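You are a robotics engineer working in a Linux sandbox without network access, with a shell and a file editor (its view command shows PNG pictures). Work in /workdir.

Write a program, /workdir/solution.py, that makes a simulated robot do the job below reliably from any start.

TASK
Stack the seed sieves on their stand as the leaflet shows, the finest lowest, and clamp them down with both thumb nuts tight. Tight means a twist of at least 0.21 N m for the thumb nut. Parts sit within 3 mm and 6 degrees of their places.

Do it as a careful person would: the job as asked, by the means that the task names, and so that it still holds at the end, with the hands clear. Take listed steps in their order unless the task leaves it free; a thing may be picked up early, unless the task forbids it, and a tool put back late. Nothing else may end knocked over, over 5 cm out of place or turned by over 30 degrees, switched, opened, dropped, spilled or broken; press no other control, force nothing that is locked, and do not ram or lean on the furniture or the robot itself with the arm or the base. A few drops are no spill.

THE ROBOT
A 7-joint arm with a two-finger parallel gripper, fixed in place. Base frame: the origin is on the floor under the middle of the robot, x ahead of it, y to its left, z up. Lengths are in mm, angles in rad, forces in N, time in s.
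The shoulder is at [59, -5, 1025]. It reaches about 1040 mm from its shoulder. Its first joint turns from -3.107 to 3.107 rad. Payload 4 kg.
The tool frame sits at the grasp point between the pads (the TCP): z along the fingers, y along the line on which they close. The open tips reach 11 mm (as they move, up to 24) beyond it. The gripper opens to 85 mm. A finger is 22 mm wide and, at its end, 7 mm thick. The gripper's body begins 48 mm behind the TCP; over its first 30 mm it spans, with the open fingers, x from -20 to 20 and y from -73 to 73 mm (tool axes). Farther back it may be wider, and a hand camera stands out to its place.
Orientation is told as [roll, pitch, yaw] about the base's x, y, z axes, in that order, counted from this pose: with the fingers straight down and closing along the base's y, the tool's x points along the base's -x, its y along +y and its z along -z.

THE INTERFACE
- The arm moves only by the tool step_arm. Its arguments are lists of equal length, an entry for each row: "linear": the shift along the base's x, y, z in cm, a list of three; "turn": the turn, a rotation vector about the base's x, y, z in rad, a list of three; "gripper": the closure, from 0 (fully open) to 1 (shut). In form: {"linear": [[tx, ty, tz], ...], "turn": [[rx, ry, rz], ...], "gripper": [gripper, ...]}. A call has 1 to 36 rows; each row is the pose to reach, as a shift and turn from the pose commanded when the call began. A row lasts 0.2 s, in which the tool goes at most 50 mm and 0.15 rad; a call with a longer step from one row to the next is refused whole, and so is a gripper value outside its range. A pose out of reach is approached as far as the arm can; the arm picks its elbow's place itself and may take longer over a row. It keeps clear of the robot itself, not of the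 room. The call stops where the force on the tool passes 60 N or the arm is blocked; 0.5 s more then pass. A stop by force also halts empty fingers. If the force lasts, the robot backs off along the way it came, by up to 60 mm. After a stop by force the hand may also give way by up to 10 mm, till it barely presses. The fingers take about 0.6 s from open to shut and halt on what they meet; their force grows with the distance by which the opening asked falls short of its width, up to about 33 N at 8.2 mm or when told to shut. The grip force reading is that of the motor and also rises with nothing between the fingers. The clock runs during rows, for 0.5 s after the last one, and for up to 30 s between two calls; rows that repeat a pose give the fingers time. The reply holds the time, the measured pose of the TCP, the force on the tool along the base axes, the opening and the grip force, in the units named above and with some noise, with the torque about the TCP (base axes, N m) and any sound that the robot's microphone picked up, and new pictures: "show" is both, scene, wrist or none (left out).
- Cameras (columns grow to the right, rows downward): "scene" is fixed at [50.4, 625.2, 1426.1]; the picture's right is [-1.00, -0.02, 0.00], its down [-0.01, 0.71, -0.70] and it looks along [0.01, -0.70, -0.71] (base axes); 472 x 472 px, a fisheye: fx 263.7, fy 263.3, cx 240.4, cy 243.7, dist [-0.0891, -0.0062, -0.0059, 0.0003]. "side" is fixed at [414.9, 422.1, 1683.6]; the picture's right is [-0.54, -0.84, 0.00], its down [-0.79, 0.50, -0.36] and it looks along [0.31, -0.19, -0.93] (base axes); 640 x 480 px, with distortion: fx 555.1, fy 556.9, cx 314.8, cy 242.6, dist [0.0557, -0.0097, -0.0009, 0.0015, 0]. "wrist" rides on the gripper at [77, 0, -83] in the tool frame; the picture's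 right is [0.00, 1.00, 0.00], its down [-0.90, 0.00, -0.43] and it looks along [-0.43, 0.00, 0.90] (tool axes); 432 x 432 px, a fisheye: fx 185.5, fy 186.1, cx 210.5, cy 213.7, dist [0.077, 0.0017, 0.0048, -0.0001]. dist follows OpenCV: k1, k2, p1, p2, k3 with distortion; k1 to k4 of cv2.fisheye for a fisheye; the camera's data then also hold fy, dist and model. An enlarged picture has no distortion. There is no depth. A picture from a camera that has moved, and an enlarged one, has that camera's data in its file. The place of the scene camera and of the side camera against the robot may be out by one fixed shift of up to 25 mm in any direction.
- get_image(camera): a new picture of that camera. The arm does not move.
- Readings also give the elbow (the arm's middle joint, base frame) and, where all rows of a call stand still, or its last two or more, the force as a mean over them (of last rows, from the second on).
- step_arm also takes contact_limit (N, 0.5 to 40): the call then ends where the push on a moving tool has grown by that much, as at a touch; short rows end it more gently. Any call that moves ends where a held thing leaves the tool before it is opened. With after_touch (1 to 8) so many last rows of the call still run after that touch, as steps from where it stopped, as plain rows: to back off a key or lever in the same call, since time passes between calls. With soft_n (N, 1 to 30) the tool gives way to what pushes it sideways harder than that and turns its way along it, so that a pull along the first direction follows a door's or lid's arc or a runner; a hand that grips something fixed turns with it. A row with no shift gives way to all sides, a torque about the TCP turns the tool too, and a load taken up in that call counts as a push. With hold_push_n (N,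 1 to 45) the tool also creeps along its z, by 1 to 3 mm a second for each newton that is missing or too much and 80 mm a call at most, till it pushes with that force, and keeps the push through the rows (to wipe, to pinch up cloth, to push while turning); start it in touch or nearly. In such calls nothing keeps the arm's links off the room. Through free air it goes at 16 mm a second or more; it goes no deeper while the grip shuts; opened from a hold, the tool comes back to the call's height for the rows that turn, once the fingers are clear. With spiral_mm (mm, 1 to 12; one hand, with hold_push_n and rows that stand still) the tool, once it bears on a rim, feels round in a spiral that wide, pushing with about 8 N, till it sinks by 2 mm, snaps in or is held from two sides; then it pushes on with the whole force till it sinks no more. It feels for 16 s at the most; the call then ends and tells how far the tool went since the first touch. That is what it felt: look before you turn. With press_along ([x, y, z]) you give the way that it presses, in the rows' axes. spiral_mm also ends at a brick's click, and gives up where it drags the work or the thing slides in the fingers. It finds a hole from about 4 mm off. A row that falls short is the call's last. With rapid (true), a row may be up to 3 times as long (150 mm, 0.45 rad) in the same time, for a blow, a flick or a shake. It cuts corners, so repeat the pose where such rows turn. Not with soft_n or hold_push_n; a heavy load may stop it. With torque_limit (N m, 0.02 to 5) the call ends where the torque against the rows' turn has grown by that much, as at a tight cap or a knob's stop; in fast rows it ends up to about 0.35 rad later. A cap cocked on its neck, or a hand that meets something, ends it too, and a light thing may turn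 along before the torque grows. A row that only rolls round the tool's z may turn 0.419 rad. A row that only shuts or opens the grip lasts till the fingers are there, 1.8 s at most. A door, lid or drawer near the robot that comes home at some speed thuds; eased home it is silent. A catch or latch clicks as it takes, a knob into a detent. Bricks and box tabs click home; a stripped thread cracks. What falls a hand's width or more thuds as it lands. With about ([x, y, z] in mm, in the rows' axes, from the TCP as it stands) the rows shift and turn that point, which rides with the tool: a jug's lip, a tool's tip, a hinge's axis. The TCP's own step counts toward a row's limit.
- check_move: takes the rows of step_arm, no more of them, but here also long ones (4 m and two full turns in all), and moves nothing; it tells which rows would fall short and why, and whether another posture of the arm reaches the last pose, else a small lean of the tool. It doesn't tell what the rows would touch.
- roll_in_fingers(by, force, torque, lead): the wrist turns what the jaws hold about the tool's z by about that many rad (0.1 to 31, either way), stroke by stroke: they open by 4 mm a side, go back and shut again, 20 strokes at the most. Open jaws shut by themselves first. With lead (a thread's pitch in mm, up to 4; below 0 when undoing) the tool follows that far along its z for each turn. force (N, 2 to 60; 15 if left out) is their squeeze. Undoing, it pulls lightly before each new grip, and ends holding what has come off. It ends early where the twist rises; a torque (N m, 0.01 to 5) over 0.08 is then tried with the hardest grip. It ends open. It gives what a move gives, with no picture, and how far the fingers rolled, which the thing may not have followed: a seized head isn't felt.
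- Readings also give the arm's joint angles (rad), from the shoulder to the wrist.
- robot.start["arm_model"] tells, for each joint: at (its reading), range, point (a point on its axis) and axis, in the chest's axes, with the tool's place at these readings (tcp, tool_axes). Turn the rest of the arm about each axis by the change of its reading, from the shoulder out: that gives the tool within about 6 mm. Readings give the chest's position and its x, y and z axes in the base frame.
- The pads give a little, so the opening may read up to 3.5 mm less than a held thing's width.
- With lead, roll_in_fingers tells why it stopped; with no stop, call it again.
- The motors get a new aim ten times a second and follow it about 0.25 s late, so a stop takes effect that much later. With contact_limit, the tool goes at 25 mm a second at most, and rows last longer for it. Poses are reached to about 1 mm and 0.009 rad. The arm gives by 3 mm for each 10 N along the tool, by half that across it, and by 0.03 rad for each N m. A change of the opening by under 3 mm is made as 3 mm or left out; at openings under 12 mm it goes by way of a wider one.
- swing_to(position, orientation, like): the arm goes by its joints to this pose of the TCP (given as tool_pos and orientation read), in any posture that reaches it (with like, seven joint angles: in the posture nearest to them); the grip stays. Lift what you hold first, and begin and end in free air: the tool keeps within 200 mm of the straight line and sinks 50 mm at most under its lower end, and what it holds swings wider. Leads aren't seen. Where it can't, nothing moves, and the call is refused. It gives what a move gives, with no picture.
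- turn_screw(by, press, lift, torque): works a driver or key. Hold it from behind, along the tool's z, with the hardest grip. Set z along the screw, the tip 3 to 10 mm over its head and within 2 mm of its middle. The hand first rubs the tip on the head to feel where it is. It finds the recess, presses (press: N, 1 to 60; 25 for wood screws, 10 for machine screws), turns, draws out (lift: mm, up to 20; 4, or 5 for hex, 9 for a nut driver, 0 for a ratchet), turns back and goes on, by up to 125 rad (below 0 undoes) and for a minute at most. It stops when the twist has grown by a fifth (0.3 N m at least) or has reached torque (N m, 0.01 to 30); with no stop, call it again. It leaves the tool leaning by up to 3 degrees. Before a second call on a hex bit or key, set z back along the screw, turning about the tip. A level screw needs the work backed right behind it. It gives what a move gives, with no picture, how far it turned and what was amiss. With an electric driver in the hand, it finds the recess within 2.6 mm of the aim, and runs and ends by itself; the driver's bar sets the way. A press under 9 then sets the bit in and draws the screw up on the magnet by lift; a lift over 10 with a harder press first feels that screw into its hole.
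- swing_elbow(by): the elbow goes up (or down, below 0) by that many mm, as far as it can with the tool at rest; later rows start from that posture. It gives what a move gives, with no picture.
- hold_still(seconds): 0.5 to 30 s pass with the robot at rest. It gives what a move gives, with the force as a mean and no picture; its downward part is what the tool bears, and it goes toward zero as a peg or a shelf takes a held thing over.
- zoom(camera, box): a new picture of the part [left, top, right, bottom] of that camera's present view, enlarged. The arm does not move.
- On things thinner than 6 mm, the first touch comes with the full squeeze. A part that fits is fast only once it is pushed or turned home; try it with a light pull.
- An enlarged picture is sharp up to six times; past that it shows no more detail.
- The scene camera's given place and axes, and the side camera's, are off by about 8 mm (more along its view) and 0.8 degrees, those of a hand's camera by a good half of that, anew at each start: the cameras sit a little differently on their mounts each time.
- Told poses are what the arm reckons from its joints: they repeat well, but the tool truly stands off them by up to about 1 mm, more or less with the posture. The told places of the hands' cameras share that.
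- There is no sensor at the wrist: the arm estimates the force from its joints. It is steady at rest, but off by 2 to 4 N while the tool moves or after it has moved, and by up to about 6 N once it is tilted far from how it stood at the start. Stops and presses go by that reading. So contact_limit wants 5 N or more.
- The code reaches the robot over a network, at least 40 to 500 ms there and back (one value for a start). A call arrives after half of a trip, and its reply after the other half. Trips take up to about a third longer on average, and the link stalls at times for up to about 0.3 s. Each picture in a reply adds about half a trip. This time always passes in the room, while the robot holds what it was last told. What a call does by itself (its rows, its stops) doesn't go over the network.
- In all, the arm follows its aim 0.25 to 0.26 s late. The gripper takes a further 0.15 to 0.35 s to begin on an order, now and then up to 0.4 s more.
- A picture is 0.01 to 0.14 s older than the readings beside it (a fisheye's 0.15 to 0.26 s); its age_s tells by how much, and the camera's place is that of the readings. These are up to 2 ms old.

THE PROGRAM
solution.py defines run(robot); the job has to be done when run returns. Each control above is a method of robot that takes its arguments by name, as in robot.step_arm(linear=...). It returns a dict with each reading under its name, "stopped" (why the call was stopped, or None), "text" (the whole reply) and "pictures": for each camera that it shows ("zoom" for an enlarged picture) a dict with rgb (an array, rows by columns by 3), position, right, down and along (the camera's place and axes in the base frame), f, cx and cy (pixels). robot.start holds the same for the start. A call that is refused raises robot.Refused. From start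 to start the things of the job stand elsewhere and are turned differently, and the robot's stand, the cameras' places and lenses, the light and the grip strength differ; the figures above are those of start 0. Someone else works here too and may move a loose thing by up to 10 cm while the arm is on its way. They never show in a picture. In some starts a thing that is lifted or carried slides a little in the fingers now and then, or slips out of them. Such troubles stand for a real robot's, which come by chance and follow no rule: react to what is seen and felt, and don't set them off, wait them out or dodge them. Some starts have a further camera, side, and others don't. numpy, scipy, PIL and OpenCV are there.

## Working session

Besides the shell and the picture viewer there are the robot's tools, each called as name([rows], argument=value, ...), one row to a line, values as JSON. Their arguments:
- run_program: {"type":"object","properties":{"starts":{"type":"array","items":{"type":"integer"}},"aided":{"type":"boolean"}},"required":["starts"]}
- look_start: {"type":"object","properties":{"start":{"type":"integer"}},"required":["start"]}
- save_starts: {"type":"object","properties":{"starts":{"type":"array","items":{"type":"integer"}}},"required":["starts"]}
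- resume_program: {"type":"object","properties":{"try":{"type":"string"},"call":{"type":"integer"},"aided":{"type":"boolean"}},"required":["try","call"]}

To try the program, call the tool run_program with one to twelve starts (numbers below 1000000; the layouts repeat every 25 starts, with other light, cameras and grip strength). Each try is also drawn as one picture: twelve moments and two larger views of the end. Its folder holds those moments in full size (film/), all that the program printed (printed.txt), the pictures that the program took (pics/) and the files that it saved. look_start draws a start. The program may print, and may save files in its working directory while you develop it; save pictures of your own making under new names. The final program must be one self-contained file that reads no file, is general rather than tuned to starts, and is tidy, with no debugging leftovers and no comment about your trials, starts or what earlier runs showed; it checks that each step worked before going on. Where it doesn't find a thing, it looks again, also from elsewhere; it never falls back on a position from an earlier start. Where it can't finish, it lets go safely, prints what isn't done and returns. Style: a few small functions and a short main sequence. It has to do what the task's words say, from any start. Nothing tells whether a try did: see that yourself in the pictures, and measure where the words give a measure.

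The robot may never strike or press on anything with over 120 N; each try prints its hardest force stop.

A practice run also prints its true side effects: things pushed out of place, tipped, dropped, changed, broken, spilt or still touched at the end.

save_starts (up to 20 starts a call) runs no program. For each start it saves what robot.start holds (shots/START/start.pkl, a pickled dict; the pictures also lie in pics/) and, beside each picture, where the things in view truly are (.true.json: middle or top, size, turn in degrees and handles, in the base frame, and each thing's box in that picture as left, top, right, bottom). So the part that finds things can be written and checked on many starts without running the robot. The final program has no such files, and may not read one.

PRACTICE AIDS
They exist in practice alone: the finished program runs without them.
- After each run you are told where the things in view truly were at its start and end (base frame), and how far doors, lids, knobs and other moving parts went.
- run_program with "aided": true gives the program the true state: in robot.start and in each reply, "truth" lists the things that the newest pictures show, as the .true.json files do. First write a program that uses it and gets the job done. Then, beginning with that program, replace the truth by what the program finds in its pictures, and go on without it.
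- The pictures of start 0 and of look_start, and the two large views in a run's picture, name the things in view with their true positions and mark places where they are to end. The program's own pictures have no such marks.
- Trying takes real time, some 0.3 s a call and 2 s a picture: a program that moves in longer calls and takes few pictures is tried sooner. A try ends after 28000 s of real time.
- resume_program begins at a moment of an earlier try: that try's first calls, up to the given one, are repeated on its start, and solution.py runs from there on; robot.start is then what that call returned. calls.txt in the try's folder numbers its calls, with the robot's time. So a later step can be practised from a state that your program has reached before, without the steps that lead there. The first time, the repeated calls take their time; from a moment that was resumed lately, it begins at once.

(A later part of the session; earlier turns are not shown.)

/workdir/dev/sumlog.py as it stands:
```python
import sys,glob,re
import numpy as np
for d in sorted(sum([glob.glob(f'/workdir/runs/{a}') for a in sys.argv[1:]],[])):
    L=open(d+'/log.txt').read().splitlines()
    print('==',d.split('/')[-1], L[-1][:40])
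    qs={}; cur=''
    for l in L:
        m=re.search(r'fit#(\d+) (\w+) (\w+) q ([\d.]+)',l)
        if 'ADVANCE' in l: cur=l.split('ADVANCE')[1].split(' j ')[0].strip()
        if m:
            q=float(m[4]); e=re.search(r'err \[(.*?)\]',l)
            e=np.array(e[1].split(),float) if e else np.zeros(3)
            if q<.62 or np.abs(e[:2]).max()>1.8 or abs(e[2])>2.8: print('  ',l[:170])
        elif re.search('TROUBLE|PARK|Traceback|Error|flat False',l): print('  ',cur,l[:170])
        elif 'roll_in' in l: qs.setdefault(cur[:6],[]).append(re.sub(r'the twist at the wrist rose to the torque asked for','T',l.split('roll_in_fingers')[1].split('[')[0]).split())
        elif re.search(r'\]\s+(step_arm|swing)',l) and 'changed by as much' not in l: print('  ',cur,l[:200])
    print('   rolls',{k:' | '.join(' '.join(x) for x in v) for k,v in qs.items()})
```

run_program(starts=[220,223,226,227,228,231,232,234,235,236,237,242], aided=true)

```text
start 220: the program ran to its end; ended at 1104 s after 424 calls; force stops 0; side effects: none; picture: runs/025_start220/film.png
truly, at the start (base frame, mm): sieve stand middle [495.0, 18.0, 842.0], turned -161.0 degrees; catch pan middle [570.0, 160.0, 764.0], turned 170.0 degrees; blue sieve middle [507.0, -184.0, 764.0], turned 101.0 degrees; green sieve middle [487.0, 295.0, 764.0], turned 124.0 degrees; yellow sieve middle [517.0, -95.0, 764.0], turned -90.0 degrees; red sieve middle [662.0, 175.0, 764.0], turned -60.0 degrees; sieve lid middle [652.0, -65.0, 761.0], turned -51.0 degrees; clamp bar middle [753.0, -13.0, 755.0], turned -76.0 degrees; thumb nut middle [689.0, 250.0, 757.0], turned -113.0 degrees; thumb nut middle [587.0, -166.0, 757.0], turned -131.0 degrees; sieve board middle [602.0, 40.0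, 750.0], turned -90.0 degrees
truly, at the end (base frame, mm): sieve stand middle [496.0, 18.0, 842.0], turned -161.0 degrees; catch pan middle [496.0, 18.0, 780.0], turned 126.0 degrees; blue sieve middle [496.0, 18.0, 804.0], turned 98.0 degrees; green sieve middle [496.0, 18.0, 828.0], turned 74.0 degrees; yellow sieve middle [496.0, 17.0, 852.0], turned -62.0 degrees; red sieve middle [496.0, 18.0, 876.0], turned -79.0 degrees; sieve lid middle [496.0, 18.0, 897.0], turned -36.0 degrees; clamp bar middle [496.0, 18.0, 916.0], turned 19.0 degrees; thumb nut middle [442.0, 0.0, 930.0], turned -143.0 degrees; thumb nut middle [549.0, 36.0, 930.0], turned -79.0 degrees; sieve board middle [602.0, 40.0, 750.0], turned -90.0 degrees
The sieves are stacked and both thumb nuts are tight.

start 223: the program ran to its end; ended at 1080 s after 423 calls; force stops 0; side effects: none; picture: runs/025_start223/film.png
truly, at the start (base frame, mm): sieve stand middle [629.0, 190.0, 842.0], turned -90.0 degrees; catch pan middle [527.0, 239.0, 764.0], turned -15.0 degrees; blue sieve middle [648.0, -33.0, 764.0], turned 1.0 degrees; green sieve middle [545.0, 415.0, 764.0], turned -23.0 degrees; yellow sieve middle [554.0, 55.0, 764.0], turned -90.0 degrees; red sieve middle [684.0, 335.0, 764.0], turned -90.0 degrees; sieve lid middle [677.0, 65.0, 761.0], turned 85.0 degrees; clamp bar middle [762.0, 167.0, 764.0], turned 29.0 degrees; thumb nut middle [486.0, 337.0, 757.0], turned 122.0 degrees; thumb nut middle [536.0, -12.0, 757.0], turned 176.0 degrees; clear tube middle [726.0, -225.0, 806.0], turned -90.0 degrees; walnut peg middle [748.0, -285.0, 790.0], turned -90.0 degrees; clear tube middle [786.0, -225.0, 806.0], turned -90.0 degrees
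truly, at the end (base frame, mm): sieve stand middle [630.0, 191.0, 842.0], turned -90.0 degrees; catch pan middle [629.0, 191.0, 780.0], turned -1.0 degrees; blue sieve middle [629.0, 191.0, 804.0], turned 53.0 degrees; green sieve middle [629.0, 192.0, 828.0], turned -19.0 degrees; yellow sieve middle [629.0, 192.0, 852.0], turned -52.0 degrees; red sieve middle [628.0, 191.0, 876.0], turned -80.0 degrees; sieve lid middle [628.0, 191.0, 897.0], turned 130.0 degrees; clamp bar middle [629.0, 191.0, 916.0], turned 90.0 degrees; thumb nut middle [630.0, 247.0, 930.0], turned 93.0 degrees; thumb nut middle [630.0, 135.0, 930.0], turned -177.0 degrees; sieve board middle [639.0, 190.0, 750.0], turned -90.0 degrees
The sieves are stacked and both thumb nuts are tight.

start 226: the program ran to its end; ended at 1144 s after 426 calls; force stops 0; side effects: none; picture: runs/025_start226/film.png
truly, at the start (base frame, mm): sieve stand middle [679.0, 140.0, 842.0], turned -90.0 degrees; catch pan middle [604.0, 275.0, 764.0], turned -90.0 degrees; blue sieve middle [749.0, -50.0, 764.0], turned 170.0 degrees; green sieve middle [600.0, 376.0, 764.0], turned 27.0 degrees; yellow sieve middle [612.0, 13.0, 764.0], turned -179.0 degrees; red sieve middle [751.0, 348.0, 764.0], turned -154.0 degrees; sieve lid middle [638.0, -75.0, 761.0], turned 135.0 degrees; clamp bar middle [789.0, 140.0, 765.0], turned -90.0 degrees; thumb nut middle [570.0, 139.0, 757.0], turned 93.0 degrees; thumb nut middle [772.0, 36.0, 757.0], turned -172.0 degrees; clear tube middle [776.0, -275.0, 806.0], turned -90.0 degrees; walnut peg middle [798.0, -335.0, 790.0], turned -90.0 degrees; clear tube middle [836.0, -275.0, 806.0], turned -90.0 degrees
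truly, at the end (base frame, mm): sieve stand middle [679.0, 140.0, 842.0], turned -90.0 degrees; catch pan middle [679.0, 140.0, 780.0], turned -81.0 degrees; blue sieve middle [679.0, 140.0, 804.0], turned -152.0 degrees; green sieve middle [679.0, 140.0, 828.0], turned 41.0 degrees; yellow sieve middle [679.0, 140.0, 852.0], turned 8.0 degrees; red sieve middle [679.0, 141.0, 876.0], turned -127.0 degrees; sieve lid middle [678.0, 140.0, 897.0], turned -176.0 degrees; clamp bar middle [679.0, 141.0, 916.0], turned -90.0 degrees; thumb nut middle [679.0, 84.0, 930.0], turned 53.0 degrees; thumb nut middle [679.0, 196.0, 930.0], turned -160.0 degrees; sieve board middle [689.0, 140.0, 750.0], turned -90.0 degrees
The sieves are stacked and both thumb nuts are tight.

start 227: the program ran to its end; ended at 1238 s after 439 calls; force stops 0; side effects: none; picture: runs/025_start227/film.png
truly, at the start (base frame, mm): sieve stand middle [629.0, 140.0, 842.0], turned -90.0 degrees; catch pan middle [528.0, 220.0, 764.0], turned -84.0 degrees; blue sieve middle [613.0, -94.0, 764.0], turned 32.0 degrees; green sieve middle [570.0, 370.0, 764.0], turned 140.0 degrees; yellow sieve middle [554.0, 5.0, 764.0], turned -90.0 degrees; red sieve middle [639.0, 265.0, 764.0], turned -159.0 degrees; sieve lid middle [652.0, -5.0, 761.0], turned 87.0 degrees; clamp bar middle [777.0, 319.0, 755.0], turned 112.0 degrees; thumb nut middle [521.0, 158.0, 757.0], turned -9.0 degrees; thumb nut middle [524.0, -90.0, 757.0], turned -87.0 degrees; sieve board middle [639.0, 140.0, 750.0], turned -90.0 degrees
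truly, at the end (base frame, mm): sieve stand middle [629.0, 141.0, 842.0], turned -90.0 degrees; catch pan middle [630.0, 140.0, 780.0], turned -71.0 degrees; blue sieve middle [631.0, 140.0, 804.0], turned 81.0 degrees; green sieve middle [630.0, 139.0, 828.0], turned 73.0 degrees; yellow sieve middle [630.0, 140.0, 852.0], turned -37.0 degrees; red sieve middle [630.0, 140.0, 876.0], turned -160.0 degrees; sieve lid middle [630.0, 140.0, 897.0], turned 126.0 degrees; clamp bar middle [629.0, 140.0, 916.0], turned 89.0 degrees; thumb nut middle [629.0, 197.0, 930.0], turned -39.0 degrees; thumb nut middle [630.0, 85.0, 930.0], turned -79.0 degrees; sieve board middle [639.0, 140.0, 750.0], turned -90.0 degrees
The sieves are stacked and both thumb nuts are tight.

start 228: the program ran to its end; ended at 1402 s after 498 calls; force stops 0; side effects: none; picture: runs/025_start228/film.png
truly, at the start (base frame, mm): sieve stand middle [629.0, 140.0, 842.0], turned -90.0 degrees; catch pan middle [554.0, 275.0, 764.0], turned -90.0 degrees; blue sieve middle [638.0, -105.0, 764.0], turned -66.0 degrees; green sieve middle [586.0, 420.0, 762.0], turned 11.0 degrees; yellow sieve middle [532.0, 195.0, 764.0], turned 178.0 degrees; red sieve middle [715.0, 310.0, 764.0], turned -178.0 degrees; sieve lid middle [640.0, -6.0, 761.0], turned 126.0 degrees; clamp bar middle [763.0, 45.0, 760.0], turned -104.0 degrees; thumb nut middle [494.0, 404.0, 757.0], turned -112.0 degrees; thumb nut middle [561.0, -100.0, 757.0], turned 100.0 degrees; sieve board middle [639.0, 140.0, 750.0], turned -90.0 degrees
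truly, at the end (base frame, mm): sieve stand middle [629.0, 140.0, 842.0], turned -90.0 degrees; catch pan middle [630.0, 140.0, 780.0], turned -74.0 degrees; blue sieve middle [630.0, 141.0, 804.0], turned -16.0 degrees; green sieve middle [630.0, 141.0, 828.0], turned 72.0 degrees; yellow sieve middle [630.0, 141.0, 852.0], turned -155.0 degrees; red sieve middle [630.0, 141.0, 876.0], turned -167.0 degrees; sieve lid middle [630.0, 141.0, 897.0], turned 140.0 degrees; clamp bar middle [630.0, 141.0, 916.0], turned -90.0 degrees; thumb nut middle [629.0, 196.0, 930.0], turned -139.0 degrees; thumb nut middle [629.0, 84.0, 930.0], turned 110.0 degrees; sieve board middle [639.0, 140.0, 750.0], turned -90.0 degrees
green sieve: stopped in row 2: the held thing left the tool; the commanded pose is now the measured one
The sieves are stacked and both thumb nuts are tight.

start 231: the program ran to its end; ended at 1268 s after 498 calls; force stops 0; side effects: none; picture: runs/025_start231/film.png
truly, at the start (base frame, mm): sieve stand middle [679.0, 40.0, 842.0], turned -90.0 degrees; catch pan middle [574.0, 136.0, 764.0], turned 121.0 degrees; blue sieve middle [681.0, -179.0, 764.0], turned 90.0 degrees; green sieve middle [707.0, 303.0, 764.0], turned 85.0 degrees; yellow sieve middle [581.0, -94.0, 764.0], turned 57.0 degrees; red sieve middle [687.0, 187.0, 764.0], turned -84.0 degrees; sieve lid middle [692.0, -101.0, 761.0], turned 85.0 degrees; clamp bar middle [825.0, 74.0, 761.0], turned -92.0 degrees; thumb nut middle [839.0, 180.0, 757.0], turned 115.0 degrees; thumb nut middle [575.0, -17.0, 757.0], turned -172.0 degrees
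truly, at the end (base frame, mm): sieve stand middle [679.0, 40.0, 842.0], turned -90.0 degrees; catch pan middle [679.0, 41.0, 780.0], turned 150.0 degrees; blue sieve middle [680.0, 41.0, 804.0], turned 155.0 degrees; green sieve middle [679.0, 42.0, 828.0], turned 113.0 degrees; yellow sieve middle [679.0, 42.0, 852.0], turned 81.0 degrees; red sieve middle [679.0, 42.0, 876.0], turned -64.0 degrees; sieve lid middle [680.0, 42.0, 897.0], turned 111.0 degrees; clamp bar middle [680.0, 41.0, 916.0], turned -90.0 degrees; thumb nut middle [679.0, 96.0, 930.0], turned 111.0 degrees; thumb nut middle [679.0, -16.0, 930.0], turned 110.0 degrees; sieve board middle [689.0, 40.0, 750.0], turned -90.0 degrees
red sieve: it is not where it was
The sieves are stacked and both thumb nuts are tight.

start 232: the program ran to its end; ended at 1310 s after 467 calls; force stops 0; side effects: none; picture: runs/025_start232/film.png
truly, at the start (base frame, mm): sieve stand middle [561.0, 26.0, 842.0], turned 156.0 degrees; catch pan middle [490.0, 152.0, 764.0], turned 162.0 degrees; blue sieve middle [670.0, -181.0, 764.0], turned 83.0 degrees; green sieve middle [737.0, 169.0, 764.0], turned 107.0 degrees; yellow sieve middle [495.0, -175.0, 764.0], turned -108.0 degrees; red sieve middle [654.0, 229.0, 764.0], turned 178.0 degrees; sieve lid middle [609.0, -95.0, 761.0], turned -90.0 degrees; clamp bar middle [689.0, 40.0, 765.0], turned -90.0 degrees; thumb nut middle [598.0, 318.0, 754.0], turned -72.0 degrees; thumb nut middle [566.0, -179.0, 757.0], turned 152.0 degrees; clear tube middle [676.0, -375.0, 806.0], turned -90.0 degrees; clear tube middle [736.0, -375.0, 806.0], turned -90.0 degrees; walnut peg middle [698.0, -435.0, 790.0], turned -90.0 degrees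; clear tube middle [796.0, -375.0, 806.0], turned -90.0 degrees; sieve board middle [589.0, 40.0, 750.0], turned -90.0 degrees
truly, at the end (base frame, mm): sieve stand middle [561.0, 26.0, 842.0], turned 156.0 degrees; catch pan middle [561.0, 26.0, 780.0], turned 158.0 degrees; blue sieve middle [561.0, 26.0, 804.0], turned 118.0 degrees; green sieve middle [561.0, 26.0, 828.0], turned 81.0 degrees; yellow sieve middle [561.0, 26.0, 852.0], turned -84.0 degrees; red sieve middle [562.0, 26.0, 876.0], turned 165.0 degrees; sieve lid middle [562.0, 26.0, 897.0], turned -78.0 degrees; clamp bar middle [562.0, 26.0, 916.0], turned 156.0 degrees; thumb nut middle [612.0, 4.0, 930.0], turned -146.0 degrees; thumb nut middle [509.0, 48.0, 930.0], turned 168.0 degrees; sieve board middle [589.0, 40.0, 750.0], turned -90.0 degrees
catch pan: stopped in row 4: the held thing left the tool; the commanded pose is now the measured one
The sieves are stacked and both thumb nuts are tight.

start 234: the program ran to its end; ended at 1156 s after 421 calls; force stops 0; side effects: none; picture: runs/025_start234/film.png
truly, at the start (base frame, mm): sieve stand middle [573.0, 109.0, 842.0], turned 165.0 degrees; catch pan middle [499.0, 225.0, 764.0], turned -91.0 degrees; blue sieve middle [547.0, -162.0, 764.0], turned 131.0 degrees; green sieve middle [458.0, 308.0, 764.0], turned -38.0 degrees; yellow sieve middle [504.0, -74.0, 764.0], turned -176.0 degrees; red sieve middle [644.0, 263.0, 764.0], turned -165.0 degrees; sieve lid middle [601.0, -46.0, 761.0], turned -91.0 degrees; clamp bar middle [683.0, 88.0, 765.0], turned -91.0 degrees; thumb nut middle [432.0, 177.0, 757.0], turned -143.0 degrees; thumb nut middle [663.0, -76.0, 757.0], turned 165.0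 degrees; sieve board middle [583.0, 89.0, 750.0], turned -91.0 degrees
truly, at the end (base frame, mm): sieve stand middle [573.0, 109.0, 842.0], turned 165.0 degrees; catch pan middle [574.0, 110.0, 780.0], turned -87.0 degrees; blue sieve middle [574.0, 109.0, 804.0], turned 174.0 degrees; green sieve middle [574.0, 109.0, 828.0], turned -114.0 degrees; yellow sieve middle [574.0, 109.0, 852.0], turned 138.0 degrees; red sieve middle [574.0, 109.0, 876.0], turned -170.0 degrees; sieve lid middle [574.0, 109.0, 897.0], turned -80.0 degrees; clamp bar middle [573.0, 109.0, 916.0], turned -16.0 degrees; thumb nut middle [519.0, 124.0, 930.0], turned 140.0 degrees; thumb nut middle [627.0, 94.0, 930.0], turned 167.0 degrees; sieve board middle [583.0, 89.0, 750.0], turned -91.0 degrees
The sieves are stacked and both thumb nuts are tight.

start 235: the program ran to its end; ended at 1252 s after 469 calls; force stops 0; side effects: none; picture: runs/025_start235/film.png
truly, at the start (base frame, mm): sieve stand middle [679.0, 140.0, 842.0], turned -90.0 degrees; catch pan middle [653.0, 309.0, 764.0], turned 121.0 degrees; blue sieve middle [746.0, -114.0, 764.0], turned 144.0 degrees; green sieve middle [542.0, 130.0, 764.0], turned 29.0 degrees; yellow sieve middle [603.0, -75.0, 764.0], turned 69.0 degrees; red sieve middle [753.0, 263.0, 764.0], turned -10.0 degrees; sieve lid middle [739.0, 15.0, 761.0], turned -159.0 degrees; clamp bar middle [824.0, 84.0, 761.0], turned -90.0 degrees; thumb nut middle [579.0, 419.0, 754.0], turned 144.0 degrees; thumb nut middle [759.0, 141.0, 757.0], turned -9.0 degrees
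truly, at the end (base frame, mm): sieve stand middle [679.0, 140.0, 842.0], turned -90.0 degrees; catch pan middle [680.0, 141.0, 780.0], turned 128.0 degrees; blue sieve middle [680.0, 141.0, 804.0], turned -159.0 degrees; green sieve middle [680.0, 141.0, 828.0], turned 51.0 degrees; yellow sieve middle [680.0, 141.0, 852.0], turned 133.0 degrees; red sieve middle [680.0, 140.0, 876.0], turned 33.0 degrees; sieve lid middle [680.0, 140.0, 897.0], turned -144.0 degrees; clamp bar middle [680.0, 141.0, 916.0], turned -90.0 degrees; thumb nut middle [679.0, 196.0, 930.0], turned 101.0 degrees; thumb nut middle [679.0, 84.0, 930.0], turned -46.0 degrees; sieve board middle [689.0, 140.0, 750.0], turned -90.0 degrees
The sieves are stacked and both thumb nuts are tight.

start 236: the program ran to its end; ended at 1163 s after 464 calls; force stops 0; side effects: none; picture: runs/025_start236/film.png
truly, at the start (base frame, mm): sieve stand middle [641.0, 242.0, 842.0], turned -90.0 degrees; catch pan middle [586.0, 373.0, 764.0], turned 164.0 degrees; blue sieve middle [639.0, 17.0, 764.0], turned -21.0 degrees; green sieve middle [660.0, 495.0, 764.0], turned 164.0 degrees; yellow sieve middle [543.0, 272.0, 764.0], turned -1.0 degrees; red sieve middle [702.0, 405.0, 764.0], turned -179.0 degrees; sieve lid middle [670.0, 107.0, 761.0], turned -90.0 degrees; clamp bar middle [790.0, 236.0, 755.0], turned -92.0 degrees; thumb nut middle [487.0, 455.0, 753.0], turned -16.0 degrees; thumb nut middle [569.0, 40.0, 757.0], turned -150.0 degrees; sieve board middle [651.0, 242.0, 750.0], turned -90.0 degrees
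truly, at the end (base frame, mm): sieve stand middle [641.0, 242.0, 842.0], turned -90.0 degrees; catch pan middle [642.0, 241.0, 780.0], turned 168.0 degrees; blue sieve middle [642.0, 241.0, 804.0], turned 26.0 degrees; green sieve middle [642.0, 242.0, 828.0], turned 61.0 degrees; yellow sieve middle [642.0, 241.0, 852.0], turned 57.0 degrees; red sieve middle [642.0, 241.0, 876.0], turned -162.0 degrees; sieve lid middle [642.0, 241.0, 897.0], turned -41.0 degrees; clamp bar middle [642.0, 242.0, 916.0], turned -90.0 degrees; thumb nut middle [641.0, 186.0, 930.0], turned -4.0 degrees; thumb nut middle [642.0, 298.0, 930.0], turned -127.0 degrees; sieve board middle [651.0, 242.0, 750.0], turned -90.0 degrees
second thumb nut: it is not where it was
The sieves are stacked and both thumb nuts are tight.

start 237: the program ran to its end; ended at 1252 s after 464 calls; force stops 0; side effects: none; picture: runs/025_start237/film.png
truly, at the start (base frame, mm): sieve stand middle [667.0, 112.0, 842.0], turned -162.0 degrees; catch pan middle [630.0, 293.0, 764.0], turned -68.0 degrees; blue sieve middle [706.0, -150.0, 764.0], turned -64.0 degrees; green sieve middle [519.0, 188.0, 761.0], turned -123.0 degrees; yellow sieve middle [606.0, -73.0, 764.0], turned -118.0 degrees; red sieve middle [771.0, 283.0, 764.0], turned 34.0 degrees; sieve lid middle [739.0, -52.0, 761.0], turned -86.0 degrees; clamp bar middle [821.0, 51.0, 762.0], turned 79.0 degrees; thumb nut middle [574.0, 367.0, 754.0], turned 57.0 degrees; thumb nut middle [607.0, -157.0, 757.0], turned -90.0 degrees
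truly, at the end (base frame, mm): sieve stand middle [667.0, 112.0, 842.0], turned -163.0 degrees; catch pan middle [668.0, 113.0, 780.0], turned -124.0 degrees; blue sieve middle [668.0, 113.0, 804.0], turned -78.0 degrees; green sieve middle [668.0, 113.0, 828.0], turned -146.0 degrees; yellow sieve middle [668.0, 114.0, 852.0], turned -99.0 degrees; red sieve middle [668.0, 114.0, 876.0], turned 21.0 degrees; sieve lid middle [668.0, 113.0, 897.0], turned -81.0 degrees; clamp bar middle [666.0, 112.0, 916.0], turned 17.0 degrees; thumb nut middle [720.0, 129.0, 930.0], turned -12.0 degrees; thumb nut middle [613.0, 96.0, 930.0], turned -67.0 degrees; sieve board middle [689.0, 90.0, 750.0], turned -90.0 degrees
The sieves are stacked and both thumb nuts are tight.

start 242: the program ran to its end; ended at 1281 s after 490 calls; force stops 0; side effects: none; picture: runs/025_start242/film.png
truly, at the start (base frame, mm): sieve stand middle [634.0, 139.0, 842.0], turned -89.0 degrees; catch pan middle [591.0, 335.0, 764.0], turned -3.0 degrees; blue sieve middle [667.0, -76.0, 764.0], turned 12.0 degrees; green sieve middle [497.0, 94.0, 764.0], turned 43.0 degrees; yellow sieve middle [535.0, -18.0, 764.0], turned 56.0 degrees; red sieve middle [694.0, 332.0, 764.0], turned -180.0 degrees; sieve lid middle [691.0, 10.0, 761.0], turned -80.0 degrees; clamp bar middle [833.0, 93.0, 747.0], turned -89.0 degrees; thumb nut middle [768.0, 266.0, 757.0], turned -134.0 degrees; thumb nut middle [592.0, -104.0, 757.0], turned 11.0 degrees; sieve board middle [644.0, 139.0, 750.0], turned -89.0 degrees; clear tube middle [726.0, -275.0, 806.0], turned -90.0 degrees
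truly, at the end (base frame, mm): sieve stand middle [634.0, 139.0, 842.0], turned -89.0 degrees; catch pan middle [635.0, 139.0, 780.0], turned 9.0 degrees; blue sieve middle [635.0, 139.0, 804.0], turned 75.0 degrees; green sieve middle [635.0, 139.0, 828.0], turned 83.0 degrees; yellow sieve middle [634.0, 139.0, 852.0], turned 107.0 degrees; red sieve middle [635.0, 139.0, 876.0], turned -160.0 degrees; sieve lid middle [635.0, 139.0, 897.0], turned -64.0 degrees; clamp bar middle [634.0, 140.0, 916.0], turned -89.0 degrees; thumb nut middle [635.0, 83.0, 930.0], turned -167.0 degrees; thumb nut middle [633.0, 195.0, 930.0], turned 31.0 degrees; sieve board middle [644.0, 139.0, 750.0], turned -89.0 degrees
first thumb nut: the fingers did not take it
The sieves are stacked and both thumb nuts are tight.
```

```bash
cd /workdir && export OMP_NUM_THREADS=1 OPENBLAS_NUM_THREADS=1; python dev/sumlog.py '025_*' | cut -c1-175
```

```text
== 025_start220 [424  1104] END cpu 78
   rolls {'first ': '16.581 | 12.566 | T 8.308 | T 0.035', 'second': '16.232 | 15.533 | T 5.62 | T 0.017'}
== 025_start223 [423  1080] END cpu 62
   [345   580]   fit#58 check_stand STAND q 0.55 moved [ 0.   0.4  0.   0.   0.1 -0. ] tilt 0.1 
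   [379   832]   fit#63 check_stand STAND q 0.60 moved [ 0.1  0.9  0.7  0.  -0.1  0.4] tilt 0.1 
   rolls {'first ': '15.533 | 15.708 | T 6.51 | 0.995', 'second': '15.708 | 15.708 | T 5.62 | 0.995'}
== 025_start226 [426  1144] END cpu 86
   [170   321]   fit#23 inspect SIEVE q 0.65 moved [ 1.5 -0.8 -1.  -6.2 -6.8  1.8] tilt 9.2 err [-2.  -1.3  0.1] true tilt 0 yellow sieve
   [330   621]   fit#54 check_stand STAND q 0.61 moved [-0.8  0.   0.3 -0.2  0.  -0.5] tilt 0.2 
   rolls {'first ': '15.533 | 15.708 | T 6.51 | T 0.017', 'second': '15.533 | 15.708 | T 6.301 | 0.995'}
== 025_start227 [439  1238] END cpu 267
   clamp bar [275   536]   hold [  0.    3.9  24.2 -10.3   0.    0. ] flat False 24 tool [772.8 317.6 778.9] 10.3 1s
   clamp bar [284   565] PARK clamp bar j [ 0.4  1.1 -0.1  0.2  0.1  1.6  1.5]
   [296   597]   fit#46 inspect BAR q 0.68 moved [ 0.3 -0.6 -3.1 -0.  -0.6  0.4] tilt 0.6 err [-0.4  1.  -3. ] true tilt 0 clamp bar
   [304   624]   fit#48 inspect_load BAR q 0.89 moved [-1.   0.5  0.6  0.3  0.6 -0. ] tilt 1.1 err [-0.4 -0.7 -2.9] true tilt 0 clamp bar
   [421  1013]   fit#69 check_stand STAND q 0.61 moved [ 0.4 -0.1  0.1  0.1 -0.1  0.2] tilt 0.1 
   rolls {'first ': '15.533 | 12.566 | T 9.652 | T 0.017', 'second': '15.708 | 15.708 | T 6.283 | T 0.017'}
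== 025_start228 [498  1402] END cpu 159
   green sieve [139   281]     step_arm stopped in row 2: the held thing left the tool; the commanded pose is    [585.9, 425.6, 815.8] F [0.5, -0.6, -0.7] w 46.4
   green sieve [139   281] !!! TROUBLE in pick stopped in row 2: the held thing left the tool; the commanded pose is now the measured one
   green sieve [178   351]   hold [-12.2   0.    8.   -0.  -67.6  -0. ] flat False 58 tool [624.5 476.  780.1] 29.8 0s
   green sieve [187   386] PARK green sieve j [1.  1.2 0.4 0.2 0.1 1.8 0.9]
   clamp bar [335   700]   hold [  0.    4.6  15.9 -19.5   0.    0. ] flat False 24 tool [765.2  44.3 776.4] 4.5 1s
   clamp bar [343   722] PARK clamp bar j [ 0.1  1.1  0.3  0.2 -0.3  1.9  1.3]
   rolls {'first ': '15.708 | 12.566 | T 9.442 | T 0.035', 'second': '15.708 | 15.708 | T 5.603 | T 0.017'}
== 025_start231 [498  1268] END cpu 158
   [167   307]   fit#23 inspect SIEVE q 0.60 moved [ 0.3 -1.   2.5 -7.1 -2.2  1.4] tilt 4.0 err [-0.5  0.2 -0.7] true tilt 0 yellow sieve
   [204   384]   fit#31 pick SIEVE q 0.04 moved [ 2.8 -0.2 -3.1 -8.1 -3.4 -1.6] tilt 8.8 err [-52.7 -31.2  -2.5] true tilt 0 red sieve
   red sieve [204   384] !!! TROUBLE in pick it is not where it was
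   clamp bar [314   567]   hold [ 20.    9.   13.7 -40.1   0.    0. ] flat False 24 tool [827.4  93.9 777.4] 8.6 2s
   clamp bar [322   590] PARK clamp bar j [ 0.2  1.1  0.4  0.2 -0.4  1.7  1.4]
   [455  1017]   fit#70 check_stand STAND q 0.61 moved [ 0.2  0.5 -0.   0.2 -0.   0.1] tilt 0.2 
   rolls {'first ': '15.708 | 15.533 | T 6.301 | T 0.017', 'second': '15.533 | 15.708 | T 6.493 | T 0.017'}
== 025_start232 [467  1310] END cpu 87
   catch pan [ 70   136]     step_arm stopped in row 4: the held thing left the tool; the commanded pose is    [490.5, 151.6, 913.2] F [-1.4, -0.2, 0.1] w 0.0
   catch pan [ 70   136] !!! TROUBLE in pick stopped in row 4: the held thing left the tool; the commanded pose is now the measured one
   rolls {'first ': '16.232 | 12.566 | T 8.744 | T 0.017', 'second': '15.882 | 15.708 | T 5.62 | T 0.017'}
== 025_start234 [421  1156] END cpu 287
   [139   258]   fit#17 pick SIEVE q 0.60 moved [ 1.7  0.5 -1.2  0.5 -2.5  0.3] tilt 2.1 err [-0.2  0.2 -1.6] true tilt 0 green sieve
   [143   267]   fit#18 inspect_load SIEVE q 0.61 moved [-3.2 -0.6 -2.4  0.5  3.7  1. ] tilt 1.3 err [ 0.7 -0.9 -2.5] true tilt 0 green sieve
   [172   314]   fit#23 inspect SIEVE q 0.61 moved [ 0.3 -1.2 -1.2 -4.8 -5.6  0.3] tilt 5.1 err [ 0.2  0.3 -2.5] true tilt 0 yellow sieve
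   [277   513]   fit#44 inspect BAR q 0.55 moved [ 1.2 -0.1 -1.6 -0.  -0.5  0.1] tilt 0.0 err [ 0.5  0.6 -0.5] true tilt 0 clamp bar
   [311   583]   fit#51 inspect NUT q 0.52 moved [-1.5  1.  -0.6  3.7  4.6  0.7] tilt 4.0 err [ 0.9  0.9 -0.7] true tilt 0 thumb nut
   [381   902]   fit#63 check_stand STAND q 0.59 moved [-1.3 -0.6 -0.7 -0.   0.2 -0.9] tilt 0.2 
   rolls {'first ': '16.232 | 12.566 | T 8.744 | T 0.017', 'second': '15.708 | 12.566 | T 9.442 | T 0.017'}
== 025_start235 [469  1252] END cpu 136
   clamp bar [275   509]   hold [  0.   11.4  13.3 -35.5   0.    0. ] flat False 24 tool [820.3  84.3 778.4] 6.7 2s
   clamp bar [282   532] PARK clamp bar j [ 0.1  1.1  0.1  0.2 -0.1  1.7  1.5]
   clamp bar [296   567]   hold [  0. -27.   0.  90.   0.   0.] flat False 12 tool [749.1 -40.6 787. ] 0.8 0s
   clamp bar [305   594] PARK clamp bar j [-0.   1.1  0.4  0.2 -0.4  1.9  0.1]
   [359   696]   fit#55 inspect NUT q 0.54 moved [-3.  -2.3 -2.1 -5.9  9.9  3.4] tilt 21.4 err [-1.7  0.6 -2.2] true tilt 30 thumb nut
   [364   713]   fit#56 pick NUT q 0.73 moved [ 1.4 -0.5  0.4 -2.9 -3.6 -2.5] tilt 25.6 err [-2.1 -0.6 -1.2] true tilt 30 thumb nut
   [415   975]   fit#64 inspect NUT q 0.91 moved [-0.1  0.3  1.6  1.6 -0.2  0.1] tilt 1.6 err [-0.4  0.8  2.9] true tilt 0 thumb nut
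   rolls {'first ': '15.533 | 15.708 | T 6.615 | T 0.017', 'second': '15.708 | 15.533 | T 6.51 | T 0.017'}
== 025_start236 [464  1162] END cpu 108
   [110   185]   fit#12 check_stand STAND q 0.59 moved [ 1.3  0.3 -0.5  0.1 -0.1  0.2] tilt 0.2 
   [345   598]   fit#58 check_stand STAND q 0.61 moved [ 0.3 -0.2 -0.5  0.1 -0.   0.1] tilt 0.1 
   [371   835]   fit#61 pick NUT q 0.14 moved [-1.6 -3.9 -3.9  3.1 -8.7 -1.3] tilt 30.3 err [ 18.9 -21.   -1.2] true tilt 0 thumb nut
   second thumb nut [371   835] !!! TROUBLE in pick it is not where it was
   rolls {'first ': '15.533 | 15.708 | T 6.51 | T 0.035', 'second': '15.708 | 12.392 | T 9.442 | T 0.017'}
== 025_start237 [464  1251] END cpu 190
   clamp bar [274   520]   hold [-20.   11.9  11.  -44.7   0.    0. ] flat False 24 tool [815.6  32.4 777.9] 5.1 1s
   clamp bar [281   541] PARK clamp bar j [ 0.1  1.1  0.2  0.2 -0.1  1.7  1.4]
   [295   577]   fit#46 inspect BAR q 0.55 moved [ -0.9  -0.1   5.1 -93.6  -0.2  -0. ] tilt 86.4 err [ 0.4 -0.6 -0.2] true tilt 90 clamp bar
   clamp bar [295   577]   hold [  0. -27.   0.  90.   0.   0.] flat False 12 tool [728.4 -89.9 787.7] 3.7 1s
   [299   594]   fit#47 pick BAR q 0.89 moved [-1.2  3.6  0.   0.5  0.1  3.2] tilt 86.9 err [-0.8 -0.8 -3.9] true tilt 90 clamp bar
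   clamp bar [302   603] PARK clamp bar j [-0.   1.   0.5  0.3 -0.3  1.8  0.2]
   rolls {'first ': '15.882 | 15.533 | T 5.62 | 0.995', 'second': '15.359 | 15.708 | T 6.51 | 0.995'}
== 025_start242 [490  1281] END cpu 177
   clamp bar [274   504]   hold [  0.    5.3  22.9 -14.9   0.    0. ] flat False 24 tool [828.2  92.1 770.5] 14.9 20s
   [279   537]   fit#45 pick BAR q 0.88 moved [ 0.8  1.4 -2.1  7.1 -1.4 -0.2] tilt 7.2 err [ 1.9 -1.7 -1.5] true tilt 180 clamp bar
   clamp bar [283   548] PARK clamp bar j [0.1 1.1 0.  0.2 0.  1.6 1.5]
   first thumb nut [338   665] !!! TROUBLE in pick the fingers did not take it
   [447  1029]   fit#68 check_stand STAND q 0.57 moved [ 0.4  0.5  0.3  0.1 -0.1 -0.1] tilt 0.1 
   [469  1058]   fit#72 check_stand STAND q 0.59 moved [ 0.2 -0.1 -0.8  0.3  0.   0.4] tilt 0.3 
   rolls {'first ': '15.708 | 15.708 | T 6.336 | 0.995', 'second': '15.708 | 12.566 | T 9.547 | 0.995'}
```

```bash
cd /workdir && grep -n "roll_in" runs/025_start223/calls.txt | cut -c1-200; grep "roll_in" runs/025_start223/log.txt | cut -c1-120; grep -h "width" runs/025_start2{23,37,42,20,27}/log.txt | awk '{print $NF}' | tr '\n' ' '
cat > solution.py <<'E'
import numpy as np
def run(robot):
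    print(robot.start['text'][:700])
    z=[[0,0,0]]
    r=robot.step_arm(linear=z*6,turn=z*6,gripper=[1]*6); print('gripped',r['grip_width'],r['grasp_force'],r['torque'],r['ft_force'])
    for i in range(10):
        r=robot.step_arm(linear=z*4,turn=[[0,0,-.012]]*4,gripper=[1]*4); print(i,r['orientation'],r['torque'],r['grip_width'],r['stopped'])
    r=robot.step_arm(linear=z*4,turn=z*4,gripper=[.5]*4); print('open',r['torque'])
    for t in (.24,.27,.30,.33):
        r=robot.roll_in_fingers(by=1,force=60,torque=t,lead=1.25); print(t,r['stopped'],r.get('fingers rolled'))
    print(r['text'][:600])
E
```

```text
351:351 649.6 s roll_in_fingers
352:352 721.8 s roll_in_fingers
353:353 771.5 s roll_in_fingers
354:354 787.4 s roll_in_fingers
407:407 928.7 s roll_in_fingers
408:408 1001.2 s roll_in_fingers
409:409 1041.0 s roll_in_fingers
410:410 1057.9 s roll_in_fingers
[351   650]     roll_in_fingers   15.533 [628.6, 246.1, 953.7] F [-2.3, -0.1, 0.5] w 41.6
[352   722]     roll_in_fingers   15.708 [628.9, 246.6, 951.6] F [-1.0, 0.4, -0.4] w 41.6
[353   772]     roll_in_fingers the twist at the wrist rose to the torque asked for  6.51 [629.2, 246.8, 950.1] F [0.8, 
[354   787]     roll_in_fingers   0.995 [628.9, 246.9, 949.9] F [0.2, 1.3, -0.1] w 41.6
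[407   929]     roll_in_fingers   15.708 [629.3, 134.8, 954.8] F [0.7, 1.3, 2.3] w 41.9
[408  1001]     roll_in_fingers   15.708 [629.1, 134.5, 952.8] F [-0.4, 0.5, 0.4] w 41.9
[409  1041]     roll_in_fingers the twist at the wrist rose to the torque asked for  5.62 [629.5, 133.9, 951.7] F [-1.0,
[410  1058]     roll_in_fingers   0.995 [629.8, 134.5, 951.7] F [-0.7, 1.0, 1.2] w 41.6
20.4 20.9 21.0 20.5 20.8 21.0 21.0 20.8 20.6 25.8 25.2 25.9 25.3 25.8 25.8 25.8 25.7 25.8 25.5 26.2 20.7 21.4 21.2 20.9 21.0 21.2 21.2 20.8 20.6 20.5 39.5 40.2 39.7 39.7 39.3 39.9 39.5 39.6 39.3 32.3 33.0 33.1 32.6 32.7 32.8 33.4 32.4 32.9 32.9 
```

resume_program(try="025_start223", call=353, aided=true)

```text
start 223: the program ran to its end; ended at 834 s after 16 calls; force stops 0; side effects: none; picture: runs/026_start223/film.png
truly, at the start (base frame, mm): sieve stand middle [629.0, 190.0, 842.0], turned -90.0 degrees; catch pan middle [527.0, 239.0, 764.0], turned -15.0 degrees; blue sieve middle [648.0, -33.0, 764.0], turned 1.0 degrees; green sieve middle [545.0, 415.0, 764.0], turned -23.0 degrees; yellow sieve middle [554.0, 55.0, 764.0], turned -90.0 degrees; red sieve middle [684.0, 335.0, 764.0], turned -90.0 degrees; sieve lid middle [677.0, 65.0, 761.0], turned 85.0 degrees; clamp bar middle [762.0, 167.0, 764.0], turned 29.0 degrees; thumb nut middle [486.0, 337.0, 757.0], turned 122.0 degrees; thumb nut middle [536.0, -12.0, 757.0], turned 176.0 degrees; clear tube middle [726.0, -225.0, 806.0], turned -90.0 degrees; walnut peg middle [748.0, -285.0, 790.0], turned -90.0 degrees; clear tube middle [786.0, -225.0, 806.0], turned -90.0 degrees
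truly, at the end (base frame, mm): sieve stand middle [629.0, 191.0, 842.0], turned -90.0 degrees; catch pan middle [629.0, 191.0, 780.0], turned -1.0 degrees; blue sieve middle [629.0, 192.0, 804.0], turned 53.0 degrees; green sieve middle [629.0, 192.0, 828.0], turned -19.0 degrees; yellow sieve middle [629.0, 192.0, 852.0], turned -52.0 degrees; red sieve middle [628.0, 192.0, 876.0], turned -80.0 degrees; sieve lid middle [628.0, 191.0, 897.0], turned 130.0 degrees; clamp bar middle [629.0, 192.0, 916.0], turned 90.0 degrees; thumb nut middle [630.0, 247.0, 930.0], turned 91.0 degrees; thumb nut middle [536.0, -12.0, 757.0], turned 176.0 degrees; sieve board middle [639.0, 190.0, 750.0], turned -90.0 degrees; sieve leaflet middle [999.0, 214.0, 873.0], turned -92.0 degrees; fleece middle [830.0, 576.0, 757.0], its own corners [[878.0, 479.0, 741.0], [927.0, 583.0, 742.0], [759.0, 627.0, 741.0], [716.0, 515.0, 741.0]], 28% lying open
clock: 771.5
tool_pos: [629.2, 246.7, 950.2]
orientation: [-0.006, 0.012, -2.827]
ft_force: [0.8, 0.4, -0.6]
mean force: [0.79, 0.52, -0.61]
torque: [-0.06, 0.39, -0.05]
grip_width: 41.6
grasp_force: 0.1
joint angles: [0.374, 0.82, -0.079, 0.922, 0.054, 1.389, -0.122]
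elbow: [348.2, 107.2, 1312.0]
chest position: [0.1, -0.1, 1024.8]
chest axes: [[1.0, 0.0, 0.0], [0.0, 1.0, 0.0], [0.0, 0.0, 1.0]]
fingers rolled: 6.51
strokes: 5
stopped: the twist at the wrist rose to the torque asked for
gripped 26.8 20.2 [-0.11, 0.25, -0.03] [1.1, 0.7, -0.7]
0 [-0.005, 0.012, -2.833] [-0.18, 0.36, 0.16] 27.2 None
1 [-0.005, 0.012, -2.845] [0.11, 0.47, 0.14] 27.2 None
2 [-0.005, 0.012, -2.855] [0.04, 0.4, 0.17] 27.2 None
3 [-0.003, 0.012, -2.866] [-0.02, 0.45, 0.18] 27.2 None
4 [-0.004, 0.014, -2.881] [0.07, 0.41, 0.25] 27.2 None
5 [-0.005, 0.014, -2.892] [-0.18, 0.43, 0.2] 27.2 None
6 [-0.005, 0.014, -2.904] [0.13, 0.39, 0.08] 27.2 None
7 [-0.005, 0.014, -2.915] [0.06, 0.36, 0.08] 27.5 None
8 [-0.005, 0.014, -2.927] [-0.02, 0.34, 0.14] 27.5 None
9 [-0.004, 0.014, -2.944] [-0.17, 0.38, 0.13] 27.5 None
open [-0.19, 0.37, -0.02]
0.24 the twist at the wrist rose to the torque asked for 0.803
0.27 the twist at the wrist rose to the torque asked for 0.017
0.3 None 0.995
0.33 None 0.995
clock: 834.0
tool_pos: [628.9, 246.5, 950.3]
orientation: [-0.007, -0.009, 0.867]
ft_force: [-0.8, 0.1, -0.1]
mean force: [-0.87, 0.14, -0.12]
torque: [0.05, 0.08, 0.05]
grip_width: 41.6
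grasp_force: 0.0
joint angles: [0.599, 0.838, 0.476, 0.935, -0.351, 1.426, -2.492]
elbow: [323.0, 172.2, 1304.0]
chest position: [0.1, -0.1, 1024.8]
chest axes: [[1.0, 0.0, 0.0], [0.0, 1.0, 0.0], [0.0, 0.0, 1.0]]
fingers rolled: 0.995
strokes: 1
```

```bash
cd /workdir && cat > solution.py <<'E'
import numpy as np
def run(robot):
    z=[[0,0,0]]
    def yaw():
        T=robot.get_image(camera='wrist')['truth']
        t=[t for t in T if t['name']=='thumb nut' and t['centre'][2]>900]
        return t and (t[0]['yaw'],t[0]['centre'][2])
    def tq(n=16):
        rs=[robot.hold_still(seconds=.5) for _ in range(n)]
        return round(float(np.mean([r['torque'][2] for r in rs])),3), round(float(np.std([r['torque'][2] for r in rs])),3), rs[-1]['grip_width'], rs[-1]['grasp_force']
    r=robot.roll_in_fingers(by=5.5,force=15,lead=1.25); print('pre',r['stopped'],r.get('fingers rolled'),yaw(),tq())
    r=robot.step_arm(linear=z*6,turn=z*6,gripper=[1]*6); print('gripped',tq(),yaw())
    hi=0
    for i in range(60):
        step=.1 if hi==0 else .025
        r=robot.step_arm(linear=z*2,turn=[[0,0,-step]]*2,gripper=[1]*2); t=tq(8 if hi==0 else 12)
        print(i,round(np.degrees(r['orientation'][2]),1),t,yaw())
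        hi+= hi>0 or t[0]>.05
        if hi>24: break
    r=robot.step_arm(linear=z*4,turn=z*4,gripper=[.5]*4); print('open',tq(),yaw())
    for t in (.22,.33,.33,.33):
        r=robot.roll_in_fingers(by=1,force=60,torque=t,lead=1.25); print(t,bool(r['stopped']),r.get('fingers rolled'),yaw())
E
```

```text
(no output)
```

resume_program(try="025_start223", call=352, aided=true)

```text
start 223: the program ran to its end; ended at 1336 s after 508 calls; force stops 0; side effects: none; picture: runs/027_start223/film.png
truly, at the start (base frame, mm): sieve stand middle [629.0, 190.0, 842.0], turned -90.0 degrees; catch pan middle [527.0, 239.0, 764.0], turned -15.0 degrees; blue sieve middle [648.0, -33.0, 764.0], turned 1.0 degrees; green sieve middle [545.0, 415.0, 764.0], turned -23.0 degrees; yellow sieve middle [554.0, 55.0, 764.0], turned -90.0 degrees; red sieve middle [684.0, 335.0, 764.0], turned -90.0 degrees; sieve lid middle [677.0, 65.0, 761.0], turned 85.0 degrees; clamp bar middle [762.0, 167.0, 764.0], turned 29.0 degrees; thumb nut middle [486.0, 337.0, 757.0], turned 122.0 degrees; thumb nut middle [536.0, -12.0, 757.0], turned 176.0 degrees; clear tube middle [726.0, -225.0, 806.0], turned -90.0 degrees; walnut peg middle [748.0, -285.0, 790.0], turned -90.0 degrees; clear tube middle [786.0, -225.0, 806.0], turned -90.0 degrees
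truly, at the end (base frame, mm): sieve stand middle [623.0, 193.0, 842.0], turned -87.0 degrees; catch pan middle [623.0, 193.0, 780.0], turned 2.0 degrees; blue sieve middle [623.0, 193.0, 804.0], turned 56.0 degrees; green sieve middle [622.0, 194.0, 828.0], turned -16.0 degrees; yellow sieve middle [622.0, 194.0, 852.0], turned -49.0 degrees; red sieve middle [622.0, 194.0, 876.0], turned -77.0 degrees; sieve lid middle [621.0, 193.0, 897.0], turned 133.0 degrees; clamp bar middle [622.0, 193.0, 916.0], turned 93.0 degrees; thumb nut middle [620.0, 248.0, 930.0], turned 95.0 degrees; thumb nut middle [533.0, -12.0, 757.0], turned 176.0 degrees; sieve board middle [636.0, 190.0, 750.0], turned -90.0 degrees; sieve leaflet middle [999.0, 214.0, 873.0], turned -92.0 degrees; fleece middle [830.0, 576.0, 757.0], its own corners [[878.0, 479.0, 741.0], [927.0, 583.0, 742.0], [759.0, 627.0, 741.0], [716.0, 515.0, 741.0]], 28% lying open
pre None 5.498 (153.0, 931.0) (-0.02, 0.0, 41.6, 0.0)
gripped (-0.028, 0.004, 27.2, 21.0) (153.0, 931.0)
0 71.8 (-0.106, 0.012, 27.2, 20.7) (147.0, 931.0)
1 66.0 (-0.051, 0.003, 26.8, 20.7) (141.0, 930.0)
2 60.3 (-0.092, 0.004, 26.8, 21.0) (135.0, 930.0)
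3 55.0 (-0.14, 0.005, 26.8, 20.6) (130.0, 930.0)
4 49.0 (-0.15, 0.005, 26.8, 20.5) (124.0, 930.0)
5 43.4 (-0.206, 0.007, 26.8, 20.9) (119.0, 930.0)
6 37.8 (-0.164, 0.005, 26.8, 20.5) (113.0, 930.0)
7 31.7 (-0.029, 0.024, 26.8, 20.8) (107.0, 930.0)
8 26.3 (-0.069, 0.036, 27.2, 20.8) (101.0, 930.0)
9 20.8 (-0.016, 0.045, 27.2, 20.7) (96.0, 930.0)
10 15.2 (0.062, 0.041, 27.2, 21.1) (93.0, 930.0)
11 13.8 (0.039, 0.045, 27.5, 20.9) (93.0, 930.0)
12 12.3 (0.019, 0.053, 27.5, 21.3) (93.0, 930.0)
13 10.9 (0.034, 0.059, 27.5, 21.3) (92.0, 930.0)
14 9.4 (0.026, 0.06, 27.5, 21.1) (92.0, 930.0)
15 7.9 (0.052, 0.041, 28.1, 21.4) (92.0, 930.0)
16 6.4 (0.058, 0.041, 28.1, 21.0) (92.0, 930.0)
17 4.9 (0.023, 0.051, 28.1, 20.6) (92.0, 930.0)
18 3.3 (0.017, 0.041, 28.1, 20.5) (92.0, 930.0)
19 1.9 (-0.017, 0.047, 28.1, 20.5) (92.0, 930.0)
20 0.9 (0.021, 0.057, 28.1, 20.5) (92.0, 930.0)
21 -0.9 (-0.022, 0.063, 28.1, 20.9) (92.0, 930.0)
22 -2.5 (-0.094, 0.029, 28.1, 21.0) (92.0, 930.0)
23 -3.6 (-0.073, 0.054, 28.1, 20.8) (92.0, 930.0)
24 -4.3 (-0.083, 0.027, 27.5, 20.7) (92.0, 930.0)
25 -5.1 (-0.036, 0.021, 27.5, 20.9) (92.0, 930.0)
26 -5.2 (-0.044, 0.013, 27.5, 20.8) (92.0, 930.0)
27 -5.3 (-0.017, 0.011, 27.5, 20.5) (92.0, 930.0)
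28 -5.4 (0.024, 0.014, 27.5, 21.2) (93.0, 930.0)
29 -5.5 (0.02, 0.008, 27.5, 20.9) (93.0, 930.0)
30 -5.5 (-0.027, 0.009, 27.5, 21.1) (93.0, 930.0)
31 -5.9 (-0.07, 0.013, 27.5, 21.3) (94.0, 931.0)
32 -6.0 (-0.101, 0.008, 27.5, 20.6) (94.0, 931.0)
33 -6.0 (-0.136, 0.011, 27.5, 20.8) (95.0, 930.0)
34 -6.0 (-0.098, 0.007, 27.5, 21.5) (95.0, 930.0)
open (-0.057, 0.005, 42.8, 0.1) (95.0, 930.0)
0.22 True 0.035 (96.0, 930.0)
0.33 False 0.995 (96.0, 930.0)
0.33 False 0.995 (96.0, 930.0)
0.33 False 0.995 (95.0, 930.0)
```

```bash
cd /workdir && for f in runs/0{1[3-9],2[2-5]}_*/log.txt; do grep -m1 " width " $f | awk '{print $NF}'; done | sort -n | tr '\n' ' '; cat > solution.py <<'E'
import numpy as np
def run(robot):
    z=[[0,0,0]]
    def yaw():
        T=robot.get_image(camera='wrist')['truth']
        t=[t for t in T if t['name']=='thumb nut' and t['centre'][2]>900]
        return t and t[0]['yaw']
    def tq(n):
        rs=[robot.hold_still(seconds=.5) for _ in range(n)]
        return float(np.mean([r['torque'][2] for r in rs])), rs[-1]
    print('start',yaw())
    for d in (.015,.03,.05,.07,.09,.12,.16,.22):
        r=robot.step_arm(linear=z*6,turn=z*6,gripper=[1]*6); w0=r['grip_width']
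        robot.step_arm(linear=z*5,turn=[[0,0,-d*min(i,4)/4] for i in range(1,6)],gripper=[1]*5); a,r=tq(30)
        robot.step_arm(linear=z*5,turn=z*5,gripper=[.5]*5); b,_=tq(5)
        print(d,'held twist',round(a-b,3),'width',w0,r['grip_width'],'force',r['grasp_force'],'nut',yaw())
        robot.step_arm(linear=z*4,turn=[[0,0,d*i/4] for i in range(1,5)],gripper=[.5]*4)
E
```

```text
0.5 20.4 20.7 20.8 22.1 22.2 22.3 24.1 24.5 24.6 24.8 25.1 25.3 25.8 27.4 27.6 28.6 28.8 28.8 29.0 30.0 30.6 30.7 31.1 31.1 31.1 32.3 32.5 32.8 33.0 33.2 33.6 33.7 34.2 34.7 35.3 35.8 36.0 36.8 38.4 39.2 39.5 39.5 39.6 39.7 39.9 40.6 40.7 41.6 42.1 42.5 42.7 42.8 42.8 43.4 43.5 44.5 
```

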